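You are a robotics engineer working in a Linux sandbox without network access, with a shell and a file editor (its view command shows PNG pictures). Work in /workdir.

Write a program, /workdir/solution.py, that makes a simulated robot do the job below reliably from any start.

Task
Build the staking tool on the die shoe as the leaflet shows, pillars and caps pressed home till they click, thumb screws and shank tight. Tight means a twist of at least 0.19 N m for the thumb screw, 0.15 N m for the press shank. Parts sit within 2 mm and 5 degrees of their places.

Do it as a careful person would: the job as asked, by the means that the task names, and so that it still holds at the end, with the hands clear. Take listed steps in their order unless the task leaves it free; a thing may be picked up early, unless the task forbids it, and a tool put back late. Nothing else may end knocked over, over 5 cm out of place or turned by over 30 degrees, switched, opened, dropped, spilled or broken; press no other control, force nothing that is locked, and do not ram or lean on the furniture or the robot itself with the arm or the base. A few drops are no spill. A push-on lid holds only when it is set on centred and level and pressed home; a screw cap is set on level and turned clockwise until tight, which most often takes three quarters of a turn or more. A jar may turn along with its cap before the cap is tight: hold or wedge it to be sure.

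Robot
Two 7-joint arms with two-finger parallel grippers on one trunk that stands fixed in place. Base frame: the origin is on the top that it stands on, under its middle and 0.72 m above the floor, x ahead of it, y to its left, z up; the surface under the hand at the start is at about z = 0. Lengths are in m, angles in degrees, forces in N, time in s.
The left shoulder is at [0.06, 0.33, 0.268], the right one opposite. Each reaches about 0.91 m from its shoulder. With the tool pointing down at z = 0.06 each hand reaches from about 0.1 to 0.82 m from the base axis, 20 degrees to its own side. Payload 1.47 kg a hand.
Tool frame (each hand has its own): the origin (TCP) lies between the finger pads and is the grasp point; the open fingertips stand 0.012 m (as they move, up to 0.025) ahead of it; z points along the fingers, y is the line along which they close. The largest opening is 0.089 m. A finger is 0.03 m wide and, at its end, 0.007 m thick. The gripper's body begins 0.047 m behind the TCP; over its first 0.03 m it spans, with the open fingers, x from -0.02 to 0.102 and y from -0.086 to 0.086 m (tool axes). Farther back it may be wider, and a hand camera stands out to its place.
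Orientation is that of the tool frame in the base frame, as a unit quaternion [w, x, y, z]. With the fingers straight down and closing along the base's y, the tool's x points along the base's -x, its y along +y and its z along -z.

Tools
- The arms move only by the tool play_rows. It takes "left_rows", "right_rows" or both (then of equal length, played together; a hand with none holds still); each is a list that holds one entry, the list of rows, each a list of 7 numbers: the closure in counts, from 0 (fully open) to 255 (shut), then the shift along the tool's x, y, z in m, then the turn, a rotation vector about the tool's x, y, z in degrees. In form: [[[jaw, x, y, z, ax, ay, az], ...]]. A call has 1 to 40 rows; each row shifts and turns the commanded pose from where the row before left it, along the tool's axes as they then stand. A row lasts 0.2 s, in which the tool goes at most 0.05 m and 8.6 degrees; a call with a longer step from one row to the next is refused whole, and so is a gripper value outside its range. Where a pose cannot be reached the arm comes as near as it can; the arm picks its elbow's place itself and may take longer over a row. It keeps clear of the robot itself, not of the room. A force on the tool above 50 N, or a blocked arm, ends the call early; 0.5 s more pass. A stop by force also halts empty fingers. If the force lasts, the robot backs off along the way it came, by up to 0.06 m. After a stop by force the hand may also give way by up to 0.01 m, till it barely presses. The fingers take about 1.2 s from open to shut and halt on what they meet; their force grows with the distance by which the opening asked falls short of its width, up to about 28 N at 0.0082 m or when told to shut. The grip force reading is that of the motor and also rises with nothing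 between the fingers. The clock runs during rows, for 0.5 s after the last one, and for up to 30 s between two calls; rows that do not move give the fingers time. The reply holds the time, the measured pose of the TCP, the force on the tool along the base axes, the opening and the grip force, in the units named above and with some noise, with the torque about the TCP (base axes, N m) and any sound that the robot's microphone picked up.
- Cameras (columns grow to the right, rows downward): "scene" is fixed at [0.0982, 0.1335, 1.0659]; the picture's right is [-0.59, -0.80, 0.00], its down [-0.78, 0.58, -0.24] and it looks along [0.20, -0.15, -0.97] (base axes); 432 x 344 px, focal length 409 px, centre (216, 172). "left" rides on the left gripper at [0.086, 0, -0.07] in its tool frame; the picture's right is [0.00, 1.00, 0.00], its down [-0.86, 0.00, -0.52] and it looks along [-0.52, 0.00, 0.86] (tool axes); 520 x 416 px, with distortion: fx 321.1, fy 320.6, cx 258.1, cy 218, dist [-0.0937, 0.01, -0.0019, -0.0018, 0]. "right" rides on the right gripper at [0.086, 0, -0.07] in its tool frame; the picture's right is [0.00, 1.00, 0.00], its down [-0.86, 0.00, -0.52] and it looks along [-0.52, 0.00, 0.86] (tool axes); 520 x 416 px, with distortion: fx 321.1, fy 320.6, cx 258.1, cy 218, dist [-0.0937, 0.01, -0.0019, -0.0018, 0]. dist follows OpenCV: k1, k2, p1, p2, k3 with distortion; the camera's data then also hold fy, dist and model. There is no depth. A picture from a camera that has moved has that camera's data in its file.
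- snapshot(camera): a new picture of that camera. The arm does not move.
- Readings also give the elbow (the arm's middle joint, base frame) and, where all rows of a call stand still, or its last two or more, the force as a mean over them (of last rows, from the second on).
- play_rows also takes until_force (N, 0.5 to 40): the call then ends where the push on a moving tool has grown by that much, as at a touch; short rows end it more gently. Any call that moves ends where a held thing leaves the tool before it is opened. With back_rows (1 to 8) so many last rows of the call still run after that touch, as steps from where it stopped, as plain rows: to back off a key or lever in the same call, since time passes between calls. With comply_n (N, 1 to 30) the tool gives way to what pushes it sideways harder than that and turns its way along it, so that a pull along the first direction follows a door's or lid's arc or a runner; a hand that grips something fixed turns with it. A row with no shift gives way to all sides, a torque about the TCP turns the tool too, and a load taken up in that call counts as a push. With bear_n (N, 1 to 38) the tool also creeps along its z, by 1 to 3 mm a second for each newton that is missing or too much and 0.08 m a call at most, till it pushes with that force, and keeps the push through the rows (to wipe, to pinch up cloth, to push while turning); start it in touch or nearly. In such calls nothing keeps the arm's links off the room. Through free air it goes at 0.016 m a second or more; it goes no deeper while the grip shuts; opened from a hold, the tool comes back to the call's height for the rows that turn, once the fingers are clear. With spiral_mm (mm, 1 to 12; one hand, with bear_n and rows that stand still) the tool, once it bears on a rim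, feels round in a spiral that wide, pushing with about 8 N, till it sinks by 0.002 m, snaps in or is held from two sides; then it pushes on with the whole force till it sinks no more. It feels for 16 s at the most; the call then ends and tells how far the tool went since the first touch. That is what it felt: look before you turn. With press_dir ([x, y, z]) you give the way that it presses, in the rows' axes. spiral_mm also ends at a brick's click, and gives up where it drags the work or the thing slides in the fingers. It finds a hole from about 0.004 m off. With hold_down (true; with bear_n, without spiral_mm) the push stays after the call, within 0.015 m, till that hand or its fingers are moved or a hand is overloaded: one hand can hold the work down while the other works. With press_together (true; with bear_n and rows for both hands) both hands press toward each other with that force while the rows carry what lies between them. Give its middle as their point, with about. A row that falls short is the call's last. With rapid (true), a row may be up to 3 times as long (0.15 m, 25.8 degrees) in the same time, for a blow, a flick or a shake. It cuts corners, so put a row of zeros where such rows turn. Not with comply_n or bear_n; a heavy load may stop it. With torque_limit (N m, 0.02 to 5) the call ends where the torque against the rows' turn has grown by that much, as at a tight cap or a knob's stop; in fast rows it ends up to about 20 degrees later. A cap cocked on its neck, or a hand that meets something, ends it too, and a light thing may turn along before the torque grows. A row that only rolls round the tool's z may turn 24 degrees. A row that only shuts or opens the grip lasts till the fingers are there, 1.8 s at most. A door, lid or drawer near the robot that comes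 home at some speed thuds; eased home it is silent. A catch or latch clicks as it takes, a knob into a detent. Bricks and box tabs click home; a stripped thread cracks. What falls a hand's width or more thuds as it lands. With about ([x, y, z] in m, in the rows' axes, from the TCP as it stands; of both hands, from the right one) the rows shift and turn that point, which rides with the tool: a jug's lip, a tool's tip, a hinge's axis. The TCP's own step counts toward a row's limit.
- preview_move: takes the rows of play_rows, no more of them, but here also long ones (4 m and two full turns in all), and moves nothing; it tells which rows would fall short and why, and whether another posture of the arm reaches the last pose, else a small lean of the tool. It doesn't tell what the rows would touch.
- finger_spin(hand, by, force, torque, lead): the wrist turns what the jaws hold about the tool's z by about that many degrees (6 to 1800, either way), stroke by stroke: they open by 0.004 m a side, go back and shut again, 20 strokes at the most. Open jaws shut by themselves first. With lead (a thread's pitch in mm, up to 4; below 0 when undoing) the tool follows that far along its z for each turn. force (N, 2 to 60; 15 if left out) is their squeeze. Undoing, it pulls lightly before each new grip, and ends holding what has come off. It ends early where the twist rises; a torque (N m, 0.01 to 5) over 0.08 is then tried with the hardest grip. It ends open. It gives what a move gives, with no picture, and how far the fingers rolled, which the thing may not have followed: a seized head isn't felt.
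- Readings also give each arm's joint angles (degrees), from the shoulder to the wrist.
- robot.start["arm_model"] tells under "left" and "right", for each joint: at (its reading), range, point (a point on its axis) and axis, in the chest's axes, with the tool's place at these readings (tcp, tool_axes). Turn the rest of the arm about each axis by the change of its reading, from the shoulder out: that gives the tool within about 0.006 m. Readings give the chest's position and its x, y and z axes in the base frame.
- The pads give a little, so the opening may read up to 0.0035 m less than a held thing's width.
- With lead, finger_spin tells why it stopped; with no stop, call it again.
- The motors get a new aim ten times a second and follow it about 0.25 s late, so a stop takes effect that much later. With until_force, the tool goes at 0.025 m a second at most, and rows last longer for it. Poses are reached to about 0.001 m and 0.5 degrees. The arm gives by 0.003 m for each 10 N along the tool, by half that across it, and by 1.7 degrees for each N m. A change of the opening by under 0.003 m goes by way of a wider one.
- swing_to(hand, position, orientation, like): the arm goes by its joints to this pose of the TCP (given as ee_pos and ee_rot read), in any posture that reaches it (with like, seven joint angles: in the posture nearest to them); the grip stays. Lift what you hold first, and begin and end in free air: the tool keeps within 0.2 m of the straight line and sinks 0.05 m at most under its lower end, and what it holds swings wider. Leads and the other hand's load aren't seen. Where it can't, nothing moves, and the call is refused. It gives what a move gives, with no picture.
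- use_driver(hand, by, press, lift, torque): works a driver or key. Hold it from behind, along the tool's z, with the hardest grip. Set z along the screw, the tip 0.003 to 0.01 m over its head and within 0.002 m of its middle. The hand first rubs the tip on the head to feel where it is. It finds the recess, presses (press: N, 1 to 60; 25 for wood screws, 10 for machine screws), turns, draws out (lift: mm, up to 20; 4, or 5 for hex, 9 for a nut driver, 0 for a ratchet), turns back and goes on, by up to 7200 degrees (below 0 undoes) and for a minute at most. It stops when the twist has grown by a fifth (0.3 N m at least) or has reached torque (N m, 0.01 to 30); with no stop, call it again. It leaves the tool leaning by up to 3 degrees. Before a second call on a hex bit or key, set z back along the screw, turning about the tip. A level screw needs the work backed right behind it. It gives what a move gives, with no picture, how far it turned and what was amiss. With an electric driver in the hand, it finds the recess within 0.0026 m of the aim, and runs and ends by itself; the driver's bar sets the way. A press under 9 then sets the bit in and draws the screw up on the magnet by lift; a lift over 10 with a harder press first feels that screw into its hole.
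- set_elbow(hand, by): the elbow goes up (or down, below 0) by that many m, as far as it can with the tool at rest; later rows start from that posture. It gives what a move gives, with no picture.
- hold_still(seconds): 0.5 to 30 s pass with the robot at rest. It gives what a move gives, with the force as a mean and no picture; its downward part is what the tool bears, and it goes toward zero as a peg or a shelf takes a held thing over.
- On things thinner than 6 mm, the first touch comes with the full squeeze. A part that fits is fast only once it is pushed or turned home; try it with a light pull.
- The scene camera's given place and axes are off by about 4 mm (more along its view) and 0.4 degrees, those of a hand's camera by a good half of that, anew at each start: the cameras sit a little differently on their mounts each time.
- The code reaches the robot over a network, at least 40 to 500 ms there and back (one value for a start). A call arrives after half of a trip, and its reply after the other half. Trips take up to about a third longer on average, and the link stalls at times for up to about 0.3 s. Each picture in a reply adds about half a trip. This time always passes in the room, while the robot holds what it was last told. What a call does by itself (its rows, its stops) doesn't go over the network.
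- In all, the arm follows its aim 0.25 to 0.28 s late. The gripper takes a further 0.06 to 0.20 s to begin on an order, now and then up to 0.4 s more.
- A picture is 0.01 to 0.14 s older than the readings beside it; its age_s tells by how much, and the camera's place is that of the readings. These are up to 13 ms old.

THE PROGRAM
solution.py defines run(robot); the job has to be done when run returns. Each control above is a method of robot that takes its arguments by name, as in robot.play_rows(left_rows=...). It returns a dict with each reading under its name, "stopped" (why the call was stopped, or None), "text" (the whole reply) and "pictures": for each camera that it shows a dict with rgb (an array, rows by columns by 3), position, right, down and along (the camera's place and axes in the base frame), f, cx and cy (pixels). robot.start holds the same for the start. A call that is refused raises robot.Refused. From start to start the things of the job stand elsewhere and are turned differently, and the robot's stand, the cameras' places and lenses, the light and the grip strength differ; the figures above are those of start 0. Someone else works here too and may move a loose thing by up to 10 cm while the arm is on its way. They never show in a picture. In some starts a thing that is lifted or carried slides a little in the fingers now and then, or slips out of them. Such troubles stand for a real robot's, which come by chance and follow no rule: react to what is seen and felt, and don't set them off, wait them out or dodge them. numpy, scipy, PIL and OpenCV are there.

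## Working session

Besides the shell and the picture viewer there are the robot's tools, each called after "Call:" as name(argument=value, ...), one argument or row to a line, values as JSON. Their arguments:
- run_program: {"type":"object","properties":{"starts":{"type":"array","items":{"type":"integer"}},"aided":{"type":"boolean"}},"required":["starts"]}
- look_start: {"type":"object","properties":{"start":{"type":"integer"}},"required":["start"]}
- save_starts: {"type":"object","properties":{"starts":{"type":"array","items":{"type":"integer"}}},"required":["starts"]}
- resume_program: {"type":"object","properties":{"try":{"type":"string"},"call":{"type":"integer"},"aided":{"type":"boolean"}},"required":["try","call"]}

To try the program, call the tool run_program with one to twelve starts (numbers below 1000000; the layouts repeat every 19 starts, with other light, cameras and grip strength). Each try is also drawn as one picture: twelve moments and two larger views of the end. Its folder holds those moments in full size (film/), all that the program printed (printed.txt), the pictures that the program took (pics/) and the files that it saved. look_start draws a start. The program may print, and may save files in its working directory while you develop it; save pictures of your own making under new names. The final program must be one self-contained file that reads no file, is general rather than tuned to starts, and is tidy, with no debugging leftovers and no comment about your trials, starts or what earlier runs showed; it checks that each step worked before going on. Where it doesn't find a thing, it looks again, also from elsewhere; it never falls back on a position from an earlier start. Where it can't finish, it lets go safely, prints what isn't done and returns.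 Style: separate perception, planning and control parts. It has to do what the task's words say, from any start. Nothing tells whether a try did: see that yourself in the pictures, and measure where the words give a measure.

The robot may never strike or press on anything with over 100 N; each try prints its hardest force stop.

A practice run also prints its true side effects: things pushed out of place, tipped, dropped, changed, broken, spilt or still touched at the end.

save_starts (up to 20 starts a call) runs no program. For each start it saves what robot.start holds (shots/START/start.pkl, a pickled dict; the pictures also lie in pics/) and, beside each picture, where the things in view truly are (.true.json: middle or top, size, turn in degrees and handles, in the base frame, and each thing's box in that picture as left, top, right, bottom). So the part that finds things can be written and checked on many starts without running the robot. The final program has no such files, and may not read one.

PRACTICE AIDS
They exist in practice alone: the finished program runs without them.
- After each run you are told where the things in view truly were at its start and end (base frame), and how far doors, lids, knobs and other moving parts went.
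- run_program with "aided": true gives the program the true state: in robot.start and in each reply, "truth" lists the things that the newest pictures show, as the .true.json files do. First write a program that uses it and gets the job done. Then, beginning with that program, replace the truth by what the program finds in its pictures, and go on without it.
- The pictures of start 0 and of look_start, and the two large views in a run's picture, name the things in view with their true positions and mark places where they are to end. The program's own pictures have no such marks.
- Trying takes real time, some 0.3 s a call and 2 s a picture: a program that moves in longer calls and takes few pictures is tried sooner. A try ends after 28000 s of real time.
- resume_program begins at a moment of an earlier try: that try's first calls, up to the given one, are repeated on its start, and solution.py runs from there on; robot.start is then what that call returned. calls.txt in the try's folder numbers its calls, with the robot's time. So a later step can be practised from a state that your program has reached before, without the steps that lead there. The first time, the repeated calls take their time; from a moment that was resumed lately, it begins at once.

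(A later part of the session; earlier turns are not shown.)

View /workdir/tmp/x.png

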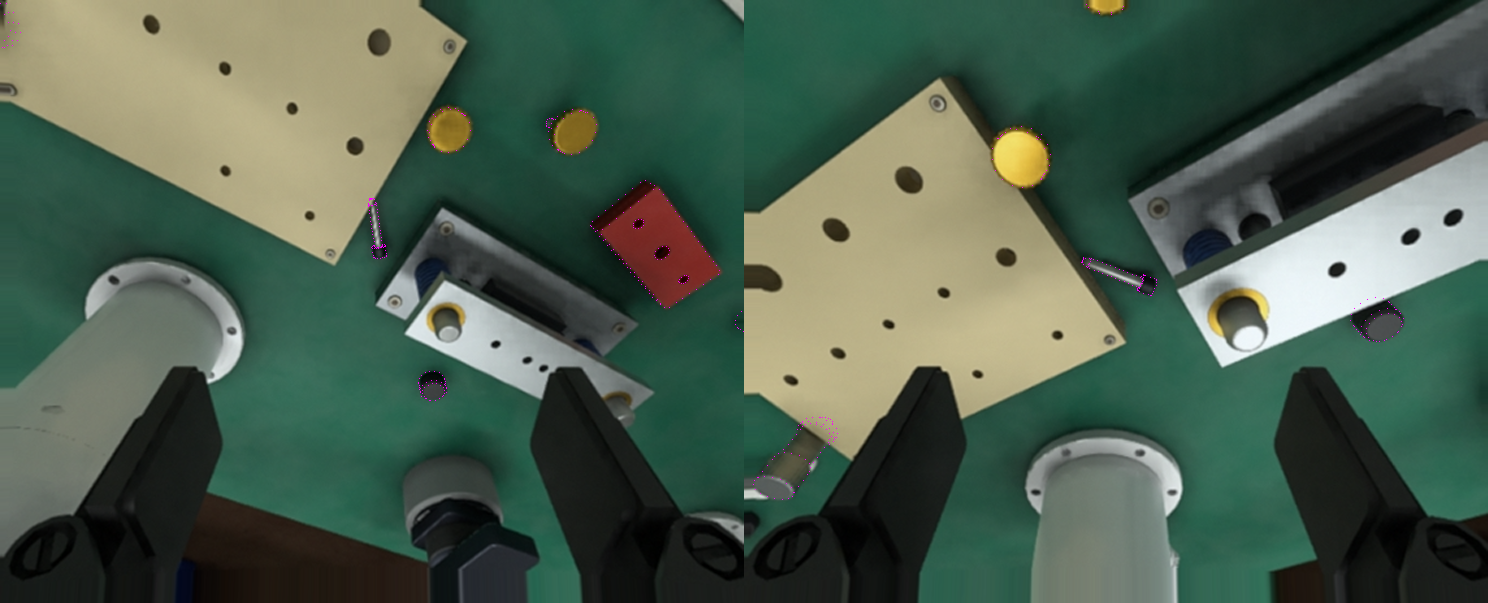

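```bash
cd /workdir; wc -l dev/src/*; cat dev/src/30_plan*
```

```text
    99 dev/src/00_head.py
   288 dev/src/10_shapes.py
   104 dev/src/15_body.py
   454 dev/src/20_vision.py
   179 dev/src/25_scene.py
   398 dev/src/30_plan.py
   163 dev/src/40_control.py
   494 dev/src/50_job.py
  2179 total



# ==================================================================================================
# Planning: grips
# ==================================================================================================

PAD_FRICTION = 12.0
ALL_AROUND = np.arange(0, 360, 15)
ROLLS = np.add.outer([0, 180], [0, -5, 5, -10, 10, -18, 18, -30, 30]).ravel()

# Where a part is to go: its frame, the turns about the vertical that are as good, the height of the
# surface around it, from how far above it may be let go, and whether it has to be held along its axis.
Berth = namedtuple("Berth", "frame yaws deck leeway axial")

# A way to hold a part: the tool in the part's frame, the part's width there, which of its twin frames
# it takes in the berth, how far above that the fingers are clear of the deck, and the length in touch.
Grip = namedtuple("Grip", "cost tool width twin drop extent")


def shortage(value, enough):
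    """A cost that is 0 while the value is enough, and 1 where it is down to nothing."""
    return np.maximum(1 - value / enough, 0) ** 2


def pinch_frames(part):
    """The part's frame, spun in each way that leaves it alike and its y axis about level. Most level first."""
    if isinstance(part.shape, Block):
        frames = part.frame @ part.shape.twins[:2]
    else:
        level = np.degrees(np.arctan2(part.frame[2, 1], part.frame[2, 0])) if abs(part.axis[2]) < 0.9999 else 0
        frames = part.frame @ turn(Z, level + (ALL_AROUND if abs(part.axis[2]) > 0.9 else ROLLS))
    return frames[np.abs(frames[:, 2, 1]) < 0.55]


def grips_at_lean(shape, lying, berth, lean):
    """Grips with the tool turned this far from the part's axis, for the part lying in the given frame."""
    turned = turn(Y, lean) @ DOWN
    twin = min(shape.twins, key=lambda twin: (berth.frame @ twin @ turned)[2, 2].round(3))
    stands = np.array([lying, berth.frame @ twin])
    leans = np.degrees(np.arccos(np.clip(-(stands @ turned)[:, 2, 2], -1, 1)))
    if leans.max() > 95 or (berth.axial and leans[1] > 1):
        return []
    axes = turned[np.ix_([0, 2], [0, 2])]
    flank, halves = shape.flank[:, :2] @ axes, shape.flank[:, 2]
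    offsets = [0] if berth.axial else np.arange(-30, 31, 2) * MM
    depths = np.arange(max(flank[:, 1].min(), -45 * MM), min(flank[:, 1].max(), 20 * MM) + 8 * MM, 0.7 * MM)
    tips = np.array(list(itertools.product(offsets, depths)))
    corners = np.array([[tips[:, 0] + side * 15 * MM, 0 * tips[:, 0], tips[:, 1]] for side in (-1, 1)]).swapaxes(1, 2)
    floors = lying[2, 3] - shape.depth_below(lying), berth.deck
    spare = [transform(stand @ turned, corners)[..., 2].min(axis=0) - floor for stand, floor in zip(stands, floors)]
    drops = np.maximum(2.5 * MM - spare[1], 0)
    keep = (spare[0] > 0.4 * MM) & (drops <= berth.leeway + MM)
    tips, spare, drops = tips[keep], spare[0][keep], np.minimum(drops[keep], berth.leeway)

    behind = tips[:, 1:] - flank[:, 1]
    inside = np.minimum(PAD_HALF_WIDTH - np.abs(flank[:, 0] - tips[:, :1]), np.minimum(behind, PAD_LENGTH - behind))
    widest = ((inside > -2 * MM) * halves).max(axis=1, initial=0)
    touch = (inside > 0) & (halves > widest[:, None] - 0.6 * MM)
    shares = touch / np.maximum(touch.sum(axis=1, keepdims=True), 1)
    centres, bite = shares @ flank, (inside * touch).max(axis=1, initial=0)
    extent = np.sqrt(12 * np.maximum(shares @ (flank ** 2).sum(axis=1) - (centres ** 2).sum(axis=1), 1e-12))
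    levels = (stands @ turned)[:, 2, [2, 0]] * [1, -1]
    lever = np.abs((shape.balance @ axes - centres) @ levels.T).max(axis=1)
    strain = shape.weight * lever / (PAD_FRICTION * extent / 4)
    costs = (((leans / 50) ** 2).sum() + 0.7 * (leans[1] > 1) + 4 * shortage(extent, 14 * MM) + 3 * shortage(bite, 10 * MM) + 4 * strain ** 2
             + 0.5 * ((centres[:, 0] - tips[:, 0]) / PAD_HALF_WIDTH) ** 2 + 0.4 * shortage(spare, 4 * MM)
             + drops / 0.02 + 0.4 * (drops > 0) + (tips[:, 1] - flank[:, 1].min()) / 0.1)
    costs[(extent < 4 * MM) | (bite < 1.5 * MM) | (strain > 0.8)] = np.inf
    order = np.argsort(costs)[:np.isfinite(costs).sum()]
    order = order[np.unique(np.round(tips[order] / (8 * MM, 5 * MM)), axis=0, return_index=True)[1]]
    return [Grip(costs[k], turned @ shift([tips[k, 0], 0, tips[k, 1] - tip_reach(2 * widest[k])]), 2 * widest[k],
                 twin, drops[k], extent[k]) for k in order]


def blindness(shape, berth, grip):
    """A cost for a part that swivels easily in a grip, and would do so along the camera's line of sight."""
    eye = origin(berth.frame @ grip.twin @ grip.tool @ CAMERA_IN_TOOL)
    steepness = unit(eye - origin(berth.frame) + shape.size[2] / 2 * Z)[2] ** 2
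    return 0.1 * shape.size[2] / grip.extent * (1 - steepness) / (steepness + 0.1)


def grips(shape, lying, berth):
    """The grips that suit both where a part lies and its berth, best first."""
    found = [grip for lean in range(-180, 180, 15) for grip in grips_at_lean(shape, lying, berth, lean)]
    if abs(lying[2, 2]) < 0.99:
        found += [grip._replace(tool=grip.tool @ turn(Z, 180)) for grip in found]
    if berth.deck:
        found = [grip._replace(cost=grip.cost + blindness(shape, berth, grip)) for grip in found]
    return (grip for grip in sorted(found, key=lambda grip: grip.cost)
            if gaps(grip.tool[None], hand_boxes(grip.width)[3:], shape.cloud)[0] > 5 * MM)


# ==================================================================================================
# Planning: poses and paths
# ==================================================================================================

FAR = 0.03
BOX_MARGINS = np.array([0, 1, 2, 5, 5, 5, 6, 6])[:, None, None] * np.array([[-MM], [MM]])
FINGER_GAPS = {7 * MM: 0, 4 * MM: 0.5, 2 * MM: 1.5}
HAND_HEIGHT, LOAD_HEIGHT = 0.11, 0.075
BLIND_HEIGHT, BLIND_REACH = 0.32, 0.56
AWKWARD = 4
STROKES = np.vstack([ring(length, 0, len(ALL_AROUND)) for length in (0.045, 0.075)])
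SHOVING_TURNS = np.concatenate([turn(Z, ALL_AROUND[::2]) @ turn(axis, lean) @ DOWN
                                for axis, leans in ((X, (0, -25, 25, -40, 40)), (Y, (-25, 25))) for lean in leans])

Reach = namedtuple("Reach", "cost side frame posture opening")
Transfer = namedtuple("Transfer", "cost pick place grip drop")


def gaps(frames, boxes, points):
    """For each frame, how far the points stay from the boxes and their mirror images, up to FAR."""
    extremes = transform(frames, hand_corners(boxes).reshape(-1, 3)).reshape(-1, 3)
    points = points[((points > extremes.min(axis=0) - FAR) & (points < extremes.max(axis=0) + FAR)).all(axis=1)]
    x, y, z = np.moveaxis(np.float32((points - origin(frames)[:, None]) @ frames[:, :3, :3]), 2, 0).copy()
    y = np.abs(y)
    least = np.full(len(frames), FAR)
    for (x0, y0, z0), (x1, y1, z1) in np.float32(boxes):
        beyond = functools.reduce(np.maximum, (x0 - x, x - x1, y0 - y, y - y1, z0 - z, z - z1))
        least = np.minimum(least, beyond.min(axis=1, initial=FAR))
    return least


def lowest(frames, boxes):
    return transform(frames, hand_corners(boxes).reshape(-1, 3))[..., 2].min(axis=-1)


def shoving_frames(points, stroke):
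    """Frames from which shut fingers, led along the stroke, catch a part with these points; and their costs."""
    ahead, fingertip = unit(stroke), hand_boxes(0)[:1]
    across = np.cross(Z, ahead)
    corners = transform(SHOVING_TURNS, hand_corners(fingertip).reshape(-1, 3))
    tips = transform(SHOVING_TURNS, tip_reach(0) * Z[None])[:, 0]
    starts = (np.outer((points @ ahead).min() - 4 * MM - (corners @ ahead).max(axis=1), ahead)
              + np.outer((points.mean(axis=0) - tips) @ across, across)
              + np.outer(points[:, 2].min() + 1.5 * MM - corners[..., 2].min(axis=1), Z))
    offsets = np.linspace(-0.018, 0.018, 7)
    frames = shift(starts + np.outer(offsets, across)[:, None]) @ SHOVING_TURNS
    bites = -np.min([gaps(shift(share * stroke) @ frames.reshape(-1, 4, 4), fingertip, points[::2])
                     for share in np.linspace(0.15, 0.6, 7)], axis=0).reshape(len(offsets), -1)
    costs = shortage(bites, 3 * MM) + (offsets[:, None] / 0.015) ** 2 + 2 * (1 + SHOVING_TURNS[:, 2, 2])
    return frames[bites > 1.5 * MM], costs[bites > 1.5 * MM]


class Surroundings:
    """What there is to keep clear of: firm things, loose parts, clutter, the table and the wall."""

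    def __init__(self, scene, trunk, without=None):
        def cloud(things):
            return np.vstack([np.zeros((0, 3))] + [thing.cloud() for thing in things if thing is not without])

        self.firm = np.vstack([trunk, cloud(scene.fixtures + scene.built)])
        self.loose, self.clutter = cloud(scene.loose), scene.clutter.cloud()
        if without is not None:
            self.clutter = self.clutter[cKDTree(without.cloud()).query(self.clutter)[0] > 6 * MM]
        self.tree = cKDTree(np.vstack([self.firm[self.firm[:, 2] < COLUMN_HEIGHT], self.loose]))
        self.wall = next((leaflet.bounds()[1, 0] for leaflet in scene.all_of(LEAFLET)), BLIND_REACH)

    def hand_costs(self, frames, boxes, enough):
        """The cost of having the hand at each frame, which is nil where it has enough room."""
        corners = transform(frames, hand_corners(boxes).reshape(-1, 3))
        costs = np.full(len(frames), np.inf)
        inside = np.flatnonzero((corners[..., 2] > 0.2 * MM).all(axis=1) & (corners[..., 0] < self.wall).all(axis=1))
        if len(inside):
            firm, loose, clutter = (gaps(frames[inside], boxes, points) for points in (self.firm, self.loose, self.clutter))
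            costs[inside] = (2 * shortage(firm, enough) + 3 * shortage(loose, enough) + 2 * shortage(clutter, enough)
                             + np.where(firm < 0.3 * MM, np.inf, 0) + 4 * (loose < 0))
        return costs


class Planner:
    """Chooses arms, poses and paths."""

    def __init__(self, chains, scene):
        self.chains, self.scene = chains, scene
        trunk = trunk_solids((chain.shoulder for chain in chains.values()), ELBOW_HEIGHT)
        self.trunk = np.vstack([solid.cloud(7 * MM) for solid in trunk])
        self.parks = {side: self._beside_shoulder(side, (0.2, 0.45, 0.08), 150) for side in chains}
        self.readies = {side: self._beside_shoulder(side, (0.36, 0, 0.05), 150) for side in chains}
        self.other_arms = {side: cKDTree(self._parked_axis(other)) for side, other in itertools.permutations(chains)}
        self.failed = []

    def _beside_shoulder(self, side, offset, yaw):
        chain = self.chains[side]
        outward = np.sign(chain.shoulder[1])
        frame = shift(chain.shoulder + np.multiply(offset, [1, outward, 1])) @ turn(Z, yaw * outward) @ DOWN
        return Reach(0, side, frame, chain.solve(frame[None], chain.upright(frame[None]))[0][0], FULL_OPENING)

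    def _parked_axis(self, side):
        """Points along the middle of a parked arm, from the table on."""
        spine = self.chains[side].spine(self.parks[side].posture)
        return np.linspace(np.vstack([spine[0] * [1, 1, 0], spine[:-1]]), spine, 12).reshape(-1, 3)

    def _arm_costs(self, side, postures, surroundings):
        """The cost of each posture for coming near a joint's limit, full stretch, the robot itself or the room."""
        chain, other = self.chains[side], self.other_arms[side]
        slack = np.degrees(np.minimum(postures - chain.limits[:, 0], chain.limits[:, 1] - postures))
        spine, eye = chain.spine(postures), origin(chain.forward(postures)[0] @ CAMERA_IN_TOOL)
        points = np.linspace(spine[:, :-1], spine[:, 1:], 7)
        upper_arm, points = points[:, :, 0], points[:, :, 1:]
        distances = [surroundings.tree.query(points, distance_upper_bound=0.12)[0], points[..., 2], surroundings.wall - points[..., 0]]
        room = np.min([(np.min(distances, axis=(0, 1)) - chain.LINK_RADII[1:]).min(axis=1),
                       (other.query(points)[0].min(axis=0) - [0.185, 0.165, 0.16]).min(axis=1),
                       other.query(eye)[0] - 0.125, np.linalg.norm(upper_arm - eye, axis=2).min(axis=0) - 0.11], axis=0)
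        costs = (2 * shortage(slack, 25).sum(axis=1) + shortage(np.abs(postures[:, 5]), 0.35) + 3 * shortage(room, 0.05)
                 + 4 * shortage(postures[:, 3] - chain.STRAIGHT_ELBOW, 0.8)
                 + 0.05 * (postures[:, [2, 4, 6]] ** 2).sum(axis=1) + 0.3 * np.maximum(postures[:, 1], 0) ** 2)
        return np.where((slack.min(axis=1) < 3) | (room < 3 * MM), np.inf, costs)

    def _best_reach(self, side, frames, costs, openings, surroundings, start=None):
        """The cheapest of these frames for an arm, with its way from a start posture counted, if any."""
        keep = np.argsort(costs)[:min(np.isfinite(costs).sum(), 48)]
        if not len(keep):
            return Reach(np.inf, side, None, None, None)
        chain = self.chains[side]
        postures, solved = chain.solve(frames[keep], chain.upright(frames[keep]))
        frames, costs = frames[keep], costs[keep] + np.where(solved, self._arm_costs(side, postures, surroundings), np.inf)
        if start is not None:
            costs += 0.15 * np.abs(postures - start).max(axis=1)
        for failed in self.failed:
            if failed.side == side:
                alike = np.abs(frames - failed.frame)[:, :3] < [0.3, 0.3, 0.3, 0.03]
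                costs += 3 * alike.all(axis=(1, 2)) + alike[..., 3].all(axis=1)
        best = costs.argmin()
        return Reach(costs[best], side, frames[best], postures[best], openings[keep[best]])

    @staticmethod
    def _finger_costs(frames, width, surroundings):
        """The cost of standing at each frame with the fingers open about this width, and that opening."""
        costs, openings = np.full(len(frames), np.inf), np.zeros(len(frames))
        for gap, penalty in FINGER_GAPS.items():
            if costs.min() > penalty + 0.3:
                boxes = hand_boxes(width + 2 * gap) + BOX_MARGINS
                boxes[0, 0, 1], boxes[0, 1, 2] = width / 2, tip_reach(width)
                trial = penalty + surroundings.hand_costs(frames, boxes, 6 * MM)
                costs, openings = np.minimum(trial, costs), np.where(trial < costs, width + 2 * gap, openings)
        return costs, openings

    def _places(self, berth, grip, width, surroundings):
        """The tool's frames for letting go in the berth, their costs and openings, and their heights above it."""
        drops = np.unique(np.minimum(grip.drop + np.array([0, 5, 10]) * MM, berth.leeway))
        yaws, drops = np.array(list(itertools.product(berth.yaws, drops))).T
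        frames = shift(origin(berth.frame) + np.outer(drops, Z)) @ turn(Z, yaws) @ pose(berth.frame[:3, :3]) @ grip.twin @ grip.tool
        costs, openings = self._finger_costs(frames, width, surroundings)
        return frames, costs + (drops - grip.drop) / 0.01, openings

    def transfer(self, part, berth, active):
        """The best way to take a part to a berth, or None. The arm that is active is slightly preferred."""
        surroundings, pinches = Surroundings(self.scene, self.trunk, without=part), pinch_frames(part)
        best = Transfer(np.inf, None, None, None, None)
        for grip in itertools.islice(grips(part.shape, pinches[0], berth), 200) if len(pinches) else ():
            if grip.cost + 0.8 > best.cost:
                break
            self.scene.keep_alive()
            picks = pinches @ grip.tool
            costs, openings = self._finger_costs(picks, part.shape.size[1], surroundings)
            costs += 4 * picks[:, 2, 1] ** 2
            if grip.cost + costs.min() + 0.3 > best.cost or np.isinf(costs.min()):
                continue
            places = self._places(berth, grip, part.shape.size[1], surroundings)
            for side in self.chains:
                pick = self._best_reach(side, picks, costs, openings, surroundings)
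                if grip.cost + pick.cost + places[1].min() < best.cost:
                    place = self._best_reach(side, *places, surroundings, start=pick.posture)
                    cost = grip.cost + pick.cost + place.cost + 0.2 * (side != active)
                    if cost < best.cost and self.route(pick, place, Thing(part.shape, inverse(grip.tool))):
                        drop = (place.frame @ inverse(grip.tool))[2, 3] - berth.frame[2, 3]
                        best = Transfer(cost, pick, place, grip, drop)
        return best if best.pick else None

    def free_berths(self, shape, rest, near):
        """Berths on the open mat for a shape at this rest, the roomiest and nearest first."""
        surroundings, grid = Surroundings(self.scene, self.trunk), Grid([(0.24, -0.5), (0.48, 0.5)], 0.02)
        spots = grid.points(np.argwhere(np.ones(grid.size)), 0)
        obstacles = np.vstack([surroundings.firm, surroundings.loose, surroundings.clutter])
        room = cKDTree(obstacles[:, :2]).query(spots[:, :2])[0]
        costs = 6 * shortage(room, 0.08 + shape.size[0] / 2) + np.linalg.norm(spots[:, :2] - near[:2], axis=1)
        for _ in range(3):
            spot = spots[costs.argmin()]
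            costs[np.linalg.norm(spots - spot, axis=1) < 0.1] = np.inf
            yield Berth(shift(spot + shape.depth_below(rest) * Z) @ rest, ALL_AROUND, 0, 10 * MM, False)

    def restaging(self, part, active):
        """A transfer of a part to the open mat, upright unless that is much harder, or None."""
        ranked = []
        for number, rest in enumerate(part.shape.staging_rests()):
            berths = itertools.islice(self.free_berths(part.shape, rest, part.position), 2)
            if plan := next(filter(None, (self.transfer(part, berth, active) for berth in berths)), None):
                ranked.append((plan.cost + 6 * number, plan))
        return min(ranked, key=lambda pair: pair[0])[1] if ranked else None

    def shove(self, part, postures):
        """A reach beside a part, and the stroke from there by which shut fingers push it into the open; or None."""
        surroundings, points = Surroundings(self.scene, self.trunk, without=part), part.cloud()
        obstacles = np.vstack([surroundings.firm, surroundings.loose, surroundings.clutter])
        tree = cKDTree(obstacles[obstacles[:, 2] > points[:, 2].min() + 2 * MM])
        passing = tree.query(points[::4] + np.multiply.outer(np.linspace(0.2, 1, 9), STROKES)[:, :, None])[0].min(axis=(0, 2))
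        room = tree.query(part.position + STROKES + np.outer([0, 0.07], Z)[:, None])[0]
        costs = np.where(passing > 2 * MM, shortage(passing, 0.01) + 6 * shortage(room, 0.1).sum(axis=0), np.inf)
        boxes, found = hand_boxes(0) + BOX_MARGINS, []
        for stroke in STROKES[np.argsort(costs)[:np.isfinite(costs).sum()]]:
            self.scene.keep_alive()
            frames, costs = shoving_frames(points, stroke)
            for share, part_of_hand in ((0, boxes[:2]), (0, boxes[2:]), (1, boxes)):
                costs += surroundings.hand_costs(shift(share * stroke) @ frames, part_of_hand, 6 * MM)
                frames, costs = frames[costs < 2 * AWKWARD], costs[costs < 2 * AWKWARD]
            if reach := self._either_arm(frames, costs, 0, surroundings, postures):
                found.append((reach, stroke))
                if reach.cost < len(found) + 1.5:
                    break
        return min(found, key=lambda pair: pair[0].cost, default=None)

    def put_down(self, load, side, near):
        """A reach for letting go of the load on the open mat, upright if the grip allows, or None."""
        surroundings, width = Surroundings(self.scene, self.trunk), np.ptp(load.bounds()[:, 1])
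        for rest in load.shape.staging_rests():
            for berth, twin in itertools.product(self.free_berths(load.shape, rest, near), load.shape.twins):
                grip = Grip(0, inverse(load.frame), None, twin, 0, None)
                reach = self._best_reach(side, *self._places(berth, grip, width, surroundings), surroundings)
                if np.isfinite(reach.cost):
                    return reach
        return None

    def above(self, thing, reach, opening, postures):
        """A reach straight down onto a thing, with the fingertips this far below its top."""
        surroundings = Surroundings(self.scene, self.trunk, without=thing)
        height = thing.bounds()[1, 2] - reach + tip_reach(opening)
        frames = shift([*thing.position[:2], height]) @ turn(Z, ALL_AROUND) @ DOWN
        costs = surroundings.hand_costs(frames, hand_boxes(opening) + BOX_MARGINS, 6 * MM)
        return self._either_arm(frames, costs, opening, surroundings, postures)

    def _either_arm(self, frames, costs, opening, surroundings, postures):
        reaches = [self._best_reach(side, frames, costs, np.full(len(frames), opening), surroundings, posture)
                   for side, posture in postures.items()]
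        best = min(reaches, key=lambda reach: reach.cost)
        return best if np.isfinite(best.cost) else None

    def view(self, point, distance, tilt, postures, seen_from=()):
        """A reach from which a camera looks at a point, about this far from the vertical, or None.

        postures holds the arms that may be used. Directions from which it was seen already are avoided.
        """
        surroundings = Surroundings(self.scene, self.trunk)
        yaws, leans, distances = np.array(list(itertools.product(
            ALL_AROUND[::2], (-15, 0, 15, 31, 46), (distance, distance + 0.07)))).T
        cameras = shift(point) @ turn(Z, yaws) @ turn(Y, -leans) @ DOWN @ pose(CAMERA_IN_TOOL[:3, :3]) @ shift(np.outer(-distances, Z))
        frames, sights = cameras @ inverse(CAMERA_IN_TOOL), -cameras[:, :3, 2]
        boxes = hand_boxes(FULL_OPENING) + BOX_MARGINS
        rays = point + np.multiply.outer(np.arange(0.04, distance, 0.008), sights)
        hidden = (surroundings.tree.query(rays, distance_upper_bound=0.012)[0] < 0.012).any(axis=0)
        costs = (((np.degrees(np.arccos(sights[:, 2].clip(-1, 1))) - tilt) / 20) ** 2 + 12 * (distances - distance) + 3 * hidden
                 + sum(3 * shortage(np.linalg.norm(sights - unit(eye - point), axis=1), 0.9) for eye in seen_from))
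        costs[lowest(frames, boxes) < HAND_HEIGHT - 0.01] = np.inf
        costs += surroundings.hand_costs(frames, boxes, 0.02)
        return self._either_arm(frames, costs, FULL_OPENING, surroundings, postures)

    def route(self, start, goal, load=None):
        """Reaches through which to swing from above one pose to above another, or None.

        load is the thing in the hand, placed in the tool's frame.
        """
        surroundings = Surroundings(self.scene, self.trunk)
        direct = self._leg(start, goal, load, surroundings)
        if direct:
            return direct
        out = self._leg(start, self.readies[start.side]._replace(opening=goal.opening), load, surroundings)
        onward = out and self._leg(out[-1], goal, load, surroundings)
        return onward and out + onward

    def _leg(self, start, goal, load, surroundings):
        """The best way that keeps close to a straight swing by the joints. It may begin in a tight spot."""
        chain = self.chains[start.side]
        boxes = hand_boxes(goal.opening) + BOX_MARGINS
        floor = BLIND_HEIGHT if not self.scene.fixtures else LOAD_HEIGHT if load else HAND_HEIGHT
        if load:
            boxes = np.concatenate([boxes, [load.bounds()]])
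        hops = np.ceil((np.abs(goal.posture - start.posture) / np.radians([50] * 6 + [130])).max())
        best, least = None, np.inf
        for rise, tuck in sorted(itertools.product(np.arange(0, 0.26, 0.025), (0, 0.08, 0.16)), key=sum):
            if 8 * (rise + tuck) >= least:
                break
            keys = np.linspace(start.posture, goal.posture, 1 + int(max(hops, 3 if tuck else 1)))
            frames = chain.forward(keys)[0]
            frames[0], frames[-1] = start.frame, goal.frame
            frames[1:-1, :2, 3] -= tuck * unit(frames[1:-1, :2, 3] - chain.shoulder[:2])
            frames[:, 2, 3] += np.maximum(floor + rise - lowest(frames, boxes), 0)
            keys, solved = chain.solve(frames, keys)
            path = np.concatenate([np.linspace(a, b, 2 + int(np.abs(b - a).max() / 0.05)) for a, b in zip(keys, keys[1:])])
            tools = chain.forward(path)[0]
            if not solved.all() or lowest(tools, boxes).min() < floor - 0.015:
                continue
            strains = self._arm_costs(start.side, path, surroundings)
            cost = (8 * (rise + tuck) + 4 * surroundings.hand_costs(tools, boxes, 0.018).max()
                    + 0.3 * strains[np.isfinite(strains[:6]).argmax():].max())
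            if cost < least:
                best, least = [goal._replace(frame=frame, posture=key) for frame, key in zip(frames, keys)], cost
        return best
```

```bash
cd /workdir; cat dev/src/50_job*
```

```text
# ==================================================================================================
# The job
# ==================================================================================================

@dataclass(frozen=True)
class Step:
    """A part's place in the tool, in millimetres along the shoe and above the table.

    foot is where its lower end comes to rest and entry where that first meets its hole or pin. deck is
    the surface around it, and leeway how far above its place it may be let go. touch is the force
    with which to feel for the entry. A threaded part is then screwed down by travel.
    """
    shape: Shape
    offset: float
    foot: float
    entry: float
    deck: float
    leeway: float = 0
    touch: float = 5
    clicks: bool = False
    lead: float = 0
    travel: float = 0


def both(shape, offset, **place):
    return [Step(shape, side * offset, **place) for side in (-1, 1)]


LOWER_STEPS = [*both(DOWEL, 23, foot=4, entry=20, deck=20, leeway=8),
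               Step(ANVIL, 0, foot=20, entry=34, deck=20, leeway=3),
               *both(POST, 47, foot=4, entry=20, deck=20, leeway=8),
               *both(PILLAR, 72, foot=4, entry=20, deck=20, leeway=6, clicks=True),
               *both(SPRING, 72, foot=20, entry=96, deck=20, leeway=40),
               Step(PLATE, 0, foot=68, entry=96, deck=62),
               *both(PUNCH, 7, foot=44, entry=80, deck=80, leeway=20, touch=2.5),
               Step(BACKING, 0, foot=80, entry=88, deck=80)]
SCREW_STEPS = both(SCREW, 33, foot=79.4, entry=96, deck=96, leeway=6, touch=3.5, lead=1, travel=4.4)
SHANK_STEP = Step(SHANK, 0, foot=96.3, entry=96.3, deck=96, lead=1.5, travel=7.3)
CAP_STEPS = both(CAP, 72, foot=87, entry=96, deck=80, leeway=2, clicks=True)

PARTS = {BACKING: 1, PLATE: 1, SPRING: 2, ANVIL: 1, SCREW: 2, POST: 2, CAP: 2, PILLAR: 2, SHANK: 1, PUNCH: 2, DOWEL: 2}
PECKS = np.vstack([np.zeros(3), ring(1.3 * MM, 0, 6), ring(2.6 * MM, 0, 10)])
TIGHTENING_TORQUE = 0.3
CLICK_FORCE, PULL = 38, 10
TOLERANCE = 1.7 * MM


class Unfinished(Exception):
    """The job cannot go on."""


class Workcell:
    """The two arms over the table, of which one works while the other is parked."""

    def __init__(self, robot):
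        self.link = Link(robot)
        self.scene = Scene(self.link.keep_alive)
        self.arms = {side: Arm(self.link, side) for side in ("left", "right")}
        self.planner = Planner({side: arm.chain for side, arm in self.arms.items()}, self.scene)
        self.trunk = trunk_solids(arm.chain.shoulder for arm in self.arms.values())
        self.arm = self.arms["left"]

    def postures(self, *sides):
        return {side: self.arms[side].posture for side in sides or self.arms}

    def park(self, arm):
        park = self.planner.parks[arm.side]
        if np.linalg.norm(origin(arm.frame) - origin(park.frame)) > 0.08:
            self._cross(arm, park, None)

    def travel(self, reach, load=None):
        """Brings an arm to the clear air over a pose, and makes it the working one."""
        self.arm = self.arms[reach.side]
        for arm in self.arms.values():
            if arm is not self.arm:
                self.park(arm)
        self._cross(self.arm, reach, load)

    def descend(self, reach):
        """Brings the empty hand to a pose from above, feeling its way. Returns the arm."""
        self.travel(reach)
        if self.arm.move(reach.frame, 5 * MM, until_force=5) and self.arm.aim[2, 3] > reach.frame[2, 3] + 2 * MM:
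            self.planner.failed.append(reach)
            raise Mishap("the hand met something on its way down")
        return self.arm

    def _cross(self, arm, reach, load):
        route = self.planner.route(Reach(0, arm.side, arm.aim, arm.posture, arm.opening), reach, load)
        try:
            if not route:
                raise Mishap("there is no clear way")
            if route[0].frame[2, 3] > arm.aim[2, 3] + 2 * MM:
                arm.move(route[0].frame)
            if not load:
                arm.set_opening(reach.opening)
            for stop in route[1:]:
                arm.swing(stop)
            if route[-1].frame[2, 3] > reach.frame[2, 3] + 2 * MM and not arm.can_move(reach.frame):
                raise Mishap("the pose is out of reach")
        except Dropped:
            raise
        except Mishap:
            self.planner.failed.append(reach)
            raise

    def snapshot(self):
        picture = self.link.call("snapshot", camera=self.arm.side)["pictures"][self.arm.side]
        return View(picture, self.arm.camera, self.trunk + [solid for arm in self.arms.values() for solid in arm.solids()])

    def look(self, point, distance, tilt, count=1, sides=()):
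        """Up to count views of a point, from different directions."""
        views = []
        for _ in range(count + 3):
            reach = self.planner.view(point, distance, tilt, self.postures(*sides), [origin(view.frame) for view in views])
            if reach is None:
                break
            try:
                self.travel(reach)
            except Mishap as mishap:
                print(f"No view from there: {mishap}")
                continue
            views.append(self.snapshot())
            if len(views) == count:
                break
        if not views:
            raise Mishap("no camera gets a view of it")
        return views

    def scan(self, xs, ys, distance, tilt=0, jitter=0):
        """Views of a grid of points on the table, each by the arm on its side."""
        views = []
        for number, y in enumerate(sorted(ys, reverse=self.arm.side == "left")):
            for x in xs[::(-1) ** number]:
                point = np.array([x, y, 0]) + jitter * self.scene.rng.uniform(-1, 1, 3) * [1, 1, 0]
                for leaflet in self.scene.all_of(LEAFLET):
                    low, high = leaflet.bounds()
                    if low[1] < point[1] < high[1]:
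                        point[0] = min(point[0], low[0] - 0.05)
                with contextlib.suppress(Mishap):
                    views += self.look(point, distance, tilt, sides=["left" if y > 0 else "right"])
        return views


class Job:
    """Finds the parts and builds them into the tool, step by step."""

    def __init__(self, robot):
        self.cell = Workcell(robot)
        self.scene, self.planner = self.cell.scene, self.cell.planner
        self.fitted, self.visits = {}, Counter()
        self.load = None
        self.tasks = ([(self.fit, step) for step in LOWER_STEPS + SCREW_STEPS]
                      + [(self.fasten, step) for step in SCREW_STEPS[::-1]]
                      + [(self.fit, SHANK_STEP), (self.fasten, SHANK_STEP)]
                      + [(self.fit, step) for step in CAP_STEPS])

    def run(self):
        try:
            self.explore()
            while self.tasks:
                task, step = self.tasks[0]
                task(step)
                print(f"Done: {task.__name__} the {step.shape.name}")
                self.tasks.pop(0)
        except (Unfinished, Mishap) as reason:
            print(f"Stopped: {reason}. Not done: "
                  + ", ".join(f"{task.__name__} the {step.shape.name}" for task, step in self.tasks))
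        self.withdraw()

    def persist(self, attempt, step, tries):
        """Repeats an attempt at a step, recovering from its mishaps. Returns whether it worked in the end."""
        for _ in range(tries):
            try:
                if attempt(step):
                    return True
            except Mishap as mishap:
                self.recover(mishap, step.shape)
        return False

    # ---------------------------------------------------------------------------------------------- finding

    def explore(self):
        """Finds the fixtures from high up, calibrates the cameras on them and takes stock of the parts."""
        for jitter in (0, 0.06, 0.1):
            self.scene.fixtures = []
            self.scene.find_fixtures(self.cell.scan([0.4], (0.68, 0.36, 0.08, -0.08, -0.42), 0.52, jitter=jitter))
            if self.scene.all_of(SHOE) and self.scene.all_of(LEAFLET):
                break
        else:
            raise Unfinished("the die shoe and the leaflet aren't both in sight")
        views = []
        for side in sorted(self.cell.arms, key=lambda side: side != self.cell.arm.side):
            outward = 1 if side == "left" else -1
            views += self.cell.scan((0.17, 0.36, 0.55), outward * np.array([0.11, 0.33, 0.55]), 0.33)
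            with contextlib.suppress(Mishap):
                views += self.cell.look(self.scene.all_of(SHOE)[0].position, 0.23, 30, count=3, sides=[side])
        self.scene.take_stock(views, {BACKING: 1, PLATE: 1}, TABLE)
        self.scene.calibrate(views)
        self.scene.take_stock(views, PARTS, TABLE)
        self.scene.update_clutter(views)

    def search(self, shape, near=None):
        """Looks for the missing parts of a shape about a point, or else all over the table."""
        if near is None:
            views = self.cell.scan((0.15, 0.35, 0.55), np.linspace(-0.55, 0.55, 6), 0.3, tilt=15, jitter=0.05)
        else:
            views = self.cell.look(near * [1, 1, 0], 0.3, 25, count=3)
        self.scene.review(views)
        self.scene.take_stock(views, {shape: PARTS[shape]}, TABLE if near is None else around(near, 0.25))
        self.scene.update_clutter(views)

    def locate(self, shape):
        """A loose part of this shape, just seen from close by. One that eludes the hand is taken for a mistake."""
        shoe, surveys = self.scene.all_of(SHOE)[0], 0
        for _ in range(12):
            known = [part for part in self.scene.loose if part.shape is shape]
            if not known:
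                if surveys == 3:
                    break
                if surveys:
                    self.scene.phantoms.clear()
                self.search(shape)
                surveys += 1
                continue
            part = min(known, key=lambda part: self.visits[part] + np.linalg.norm(part.position - shoe.position))
            if self.visits[part] == 4:
                self.scene.dismiss(part)
                continue
            try:
                views = self.cell.look(part.position, 0.22, 25, count=2)
            except Mishap:
                self.scene.loose.remove(part)
                raise
            moved = self.scene.relocate(part, views)
            if moved is None:
                self.search(shape, part.position)
                continue
            self.scene.update_clutter(views)
            if moved < 0.04:
                self.visits[part] += 1
                return part
        raise Unfinished(f"no {shape.name} is to be found")

    # ---------------------------------------------------------------------------------------------- handling

    def pick(self, part, plan):
        """Takes a part up, and notes how it sits in the hand."""
        arm = self.cell.descend(plan.pick)
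        part.frame = plan.pick.frame @ inverse(plan.grip.tool)
        fit = self.scene.track(part, self.cell.snapshot(), ON_SURFACE)
        seen = fit.frame if fit.quality > CONVINCING else part.frame
        if fit.merit < -0.3 or np.linalg.norm(origin(seen) - part.position) > 3.5 * MM:
            raise Mishap("it is no longer between the fingers")
        held = inverse(plan.grip.tool)
        held[[0, 2], 3] = (inverse(arm.frame) @ seen)[[0, 2], 3]
        arm.set_opening(0)
        if not plan.grip.width - 4 * MM < arm.opening < plan.grip.width + 3 * MM:
            self.planner.failed.append(plan.pick)
            raise Mishap("the fingers didn't close on it as expected")
        self.scene.loose.remove(part)
        self.load = Thing(part.shape, held)
        pull = part.shape.weight + PULL
        if arm.move(shift(0.02 * Z) @ arm.aim, 2 * MM, until_force=pull) and not arm.ease_up(0.02, pull):
            self.load = None
            self.scene.loose.append(part)
            self.planner.failed.append(plan.pick)
            raise Mishap("it is stuck")

    def carry(self, place, goal, height):
        """Brings the load this high over a goal frame."""
        self.cell.travel(place, self.load)
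        if self.cell.arm.move(shift(height * Z) @ goal @ inverse(self.load.frame), 5 * MM, until_force=6):
            raise Mishap("it met something on its way down")

    def sight(self, goal):
        """Looks how the load sits in the hand by now. Returns the tool's frame that puts it at a goal frame."""
        arm = self.cell.arm
        if not arm.holding:
            raise Dropped("the hand is empty")
        part = Thing(self.load.shape, arm.frame @ self.load.frame)
        fit = self.scene.track(part, self.cell.snapshot(), slip_freedom(self.load, arm.frame, arm.opening))
        self.load.frame = inverse(arm.frame) @ fit.frame
        return goal @ inverse(self.load.frame)

    def let_go(self, opening):
        """Opens the fingers and draws them up clear of the part."""
        arm, top = self.cell.arm, Thing(self.load.shape, self.cell.arm.aim @ self.load.frame).bounds()[1, 2]
        arm.set_opening(opening)
        self.load = None
        arm.rise(top + 0.03 - lowest(arm.aim, hand_boxes(opening)[:1]))

    def set_down(self, place, goal):
        """Puts the load down on the mat."""
        shape = self.load.shape
        self.carry(place, goal, 12 * MM)
        tool = self.sight(goal)
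        self.cell.arm.move(shift(5 * MM * Z) @ tool)
        self.cell.arm.move(shift(-5 * MM * Z) @ tool, 1 * MM, until_force=3)
        self.let_go(place.opening)
        self.scene.loose.append(Thing(shape, goal))

    def shove(self, part):
        """Pushes a part out into the open with the shut fingers."""
        found = self.planner.shove(part, self.cell.postures())
        if found is None:
            raise Mishap("there is no way to grip it or to push it")
        reach, stroke = found
        arm = self.cell.descend(reach)
        arm.move(shift(stroke) @ reach.frame, 3 * MM, until_force=8)
        part.frame = shift(origin(arm.aim) - origin(reach.frame)) @ part.frame
        arm.move(shift(-5 * MM * unit(stroke)) @ arm.aim)

    def restage(self, part, direct):
        """Moves a part to the open mat if there is no direct transfer, or only an awkward one. Returns whether it did."""
        if direct and direct.pick.cost < AWKWARD:
            return False
        plan = self.planner.restaging(part, self.cell.arm.side)
        if direct and (plan is None or plan.pick.cost > direct.pick.cost - 2):
            plan = direct
        if plan is None or (plan.pick.cost > AWKWARD and self.visits[part] % 2 == 0):
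            self.shove(part)
        elif plan is not direct:
            self.pick(part, plan)
            self.set_down(plan.place, plan.place.frame @ inverse(plan.grip.tool))
        else:
            return False
        return True

    def insert(self, step, seat, place, drop):
        """Feels the load into its seat, down to the height for letting go. Returns how high it is then."""
        arm, entry = self.cell.arm, (step.entry - step.foot) * MM
        for peck in PECKS:
            home = shift(peck) @ self.sight(seat)
            if angle_between(home[:3, 2], place.frame[:3, 2]) > 15:
                break
            arm.move(shift((entry + 4 * MM) * Z) @ home)
            arm.push(shift((entry - 7 * MM) * Z) @ home, step.touch, step.touch / 5 * MM)
            if arm.aim[2, 3] - home[2, 3] < max(entry - 4 * MM, 2.5 * MM):
                arm.push(shift((drop if drop > MM else -5 * MM) * Z) @ home, 6, 2 * MM)
                return arm.aim[2, 3] - home[2, 3]
            arm.rise(7 * MM)
        raise Mishap("it doesn't go in")

    def press(self, part, force, slack=0):
        """Presses on a part with the fingertips. Returns whether it is at its height, or by the slack below."""
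        opening = PILLAR.size[0] + 5.5 * MM if part.shape is SPRING else 0
        reach = self.planner.above(part, 0, opening, self.cell.postures())
        if reach is None:
            raise Mishap("it is out of reach")
        self.cell.travel(reach)
        arm, deepest = self.cell.arm, shift(-(4 * MM + slack) * Z) @ reach.frame
        if arm.move(deepest, 3 * MM, until_force=4):
            arm.move(shift(-force / 3 * MM * Z) @ deepest, 1 * MM, until_force=force)
        height = arm.frame[2, 3] - reach.frame[2, 3]
        arm.rise(0.03)
        return -TOLERANCE - slack < height < TOLERANCE

    def turn_head(self, step, degrees):
        """Turns a threaded part by its head while that makes headway. Returns whether it met the torque."""
        opening = step.shape.size[0] + 13 * MM
        reach = self.planner.above(self.fitted[step], 11 * MM, opening, self.cell.postures())
        if reach is None:
            raise Mishap("it is out of reach")
        arm, tight = self.cell.descend(reach), False
        while not tight and abs(arm.frame[2, 3] - reach.frame[2, 3]) < (step.travel + 3) * MM:
            before = arm.frame[2, 3]
            tight = arm.spin(degrees, step.lead * MM, TIGHTENING_TORQUE)
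            if abs(before - arm.frame[2, 3]) < 0.7 * step.lead * MM:
                break
        arm.set_opening(opening)
        arm.rise(0.04)
        return tight

    def recover(self, mishap, shape):
        """Gets the hand free and clear after a mishap, and finds a part that it has lost."""
        for _ in range(3):
            print(f"Trouble with the {shape.name}: {mishap}")
            arm = self.cell.arm
            try:
                if self.load and arm.holding:
                    self.put_away()
                elif self.load:
                    self.load = None
                    self.search(shape, origin(arm.frame))
                elif arm.holding:
                    arm.set_opening(arm.opening + 6 * MM)
                return
            except Mishap as again:
                mishap = again
        if self.load:
            self.let_go(self.cell.arm.opening + 10 * MM)

    def put_away(self):
        """Puts the load down on the open mat, as upright as the present grip allows."""
        found = self.planner.put_down(self.load, self.cell.arm.side, origin(self.cell.arm.frame))
        if found is None:
            raise Mishap("there is no room to put it down")
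        self.set_down(found, found.frame @ self.load.frame)

    def withdraw(self):
        for arm in self.cell.arms.values():
            try:
                self.cell.park(arm)
            except Mishap as mishap:
                print(f"The {arm.side} arm stays where it is: {mishap}")

    # ---------------------------------------------------------------------------------------------- the steps

    def seat(self, step, host):
        frame = self.scene.all_of(host)[0].frame @ shift(step.offset * MM * X)
        frame[2, 3] = step.foot * MM + step.shape.size[2] / 2
        return frame

    def berth(self, step):
        yaws = ALL_AROUND if isinstance(step.shape, Turned) else (0, 180)
        return Berth(self.seat(step, BACKING if step.lead else SHOE), yaws, step.deck * MM, step.leeway * MM,
                     axial=step is SHANK_STEP)

    def fit(self, step):
        """Brings a part to its place and makes sure that it sits there."""
        if not self.persist(self.bring, step, 16):
            raise Unfinished(f"the {step.shape.name} doesn't get to its place")

    def bring(self, step):
        """One attempt at fitting a part. Returns whether it sits in its place."""
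        if step not in self.fitted:
            if step.lead:
                self.measure_backing()
            part, berth = self.locate(step.shape), self.berth(step)
            plan = self.planner.transfer(part, berth, self.cell.arm.side)
            if self.restage(part, plan):
                return False
            self.pick(part, plan)
            if self.mount(step, berth, plan):
                return True
        if self.press_home(step):
            return True
        self.scene.take_out(self.fitted.pop(step))
        return False

    def mount(self, step, berth, plan):
        """Puts the load in its place. Returns whether it was felt, heard and seen to arrive there."""
        arm, sounds = self.cell.arm, self.cell.link.sounds
        sounds.clear()
        seat = shift(-plan.drop * Z) @ plan.place.frame @ inverse(plan.grip.tool)
        self.carry(plan.place, seat, (step.entry - step.foot + 12) * MM)
        height = self.insert(step, seat, plan.place, plan.drop)
        if step is SHANK_STEP:
            arm.spin(240, step.lead * MM, TIGHTENING_TORQUE)
        part = self.fitted[step] = Thing(step.shape, berth.frame)
        self.scene.built.append(part)
        self.let_go(plan.place.opening)
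        seen = self.scene.settle(part, [self.cell.snapshot()], UP_AND_DOWN, 2 * MM)
        return (max(abs(height), abs(seen.frame[2, 3] - part.position[2])) < 1.5 * MM and seen.quality > CONVINCING
                and ("snap" in sounds or not step.clicks) and step.shape is not BACKING)

    def press_home(self, step):
        """Presses on a part in its place. Returns whether it sits right."""
        if not self.press(self.fitted[step], CLICK_FORCE if step.clicks else 10, step.travel * MM):
            return False
        return step.shape is not BACKING or self.measure_backing() < TOLERANCE

    def measure_backing(self):
        """Notes where the backing plate lies. Returns how far its holes are from the threads below."""
        backing = self.scene.all_of(BACKING)[0]
        views = self.cell.look(backing.position, 0.17, 25, count=2)
        backing.frame = self.scene.settle(backing, views, ON_SURFACE, 2 * MM).frame
        return max(np.linalg.norm(origin(self.seat(step, BACKING) - self.seat(step, SHOE))) for step in SCREW_STEPS)

    def fasten(self, step):
        """Screws a threaded part down until it is tight. One that won't go down is undone and set in anew."""
        for _ in range(3):
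            if self.persist(self.tighten, step, 2):
                return
            self.persist(lambda step: not self.turn_head(step, -1800), step, 2)
            self.scene.take_out(self.fitted.pop(step))
            self.fit(step)
        raise Unfinished(f"the {step.shape.name} doesn't get tight")

    def tighten(self, step):
        """Returns whether the part ends tight and all the way down."""
        part = self.fitted[step]
        part.frame = self.seat(step, SHOE if step.shape is SCREW else BACKING)
        if not self.turn_head(step, 1800):
            return False
        part.frame = shift(-step.travel * MM * Z) @ part.frame
        return self.press(part, 5)


def run(robot):
    Job(robot).run()
```

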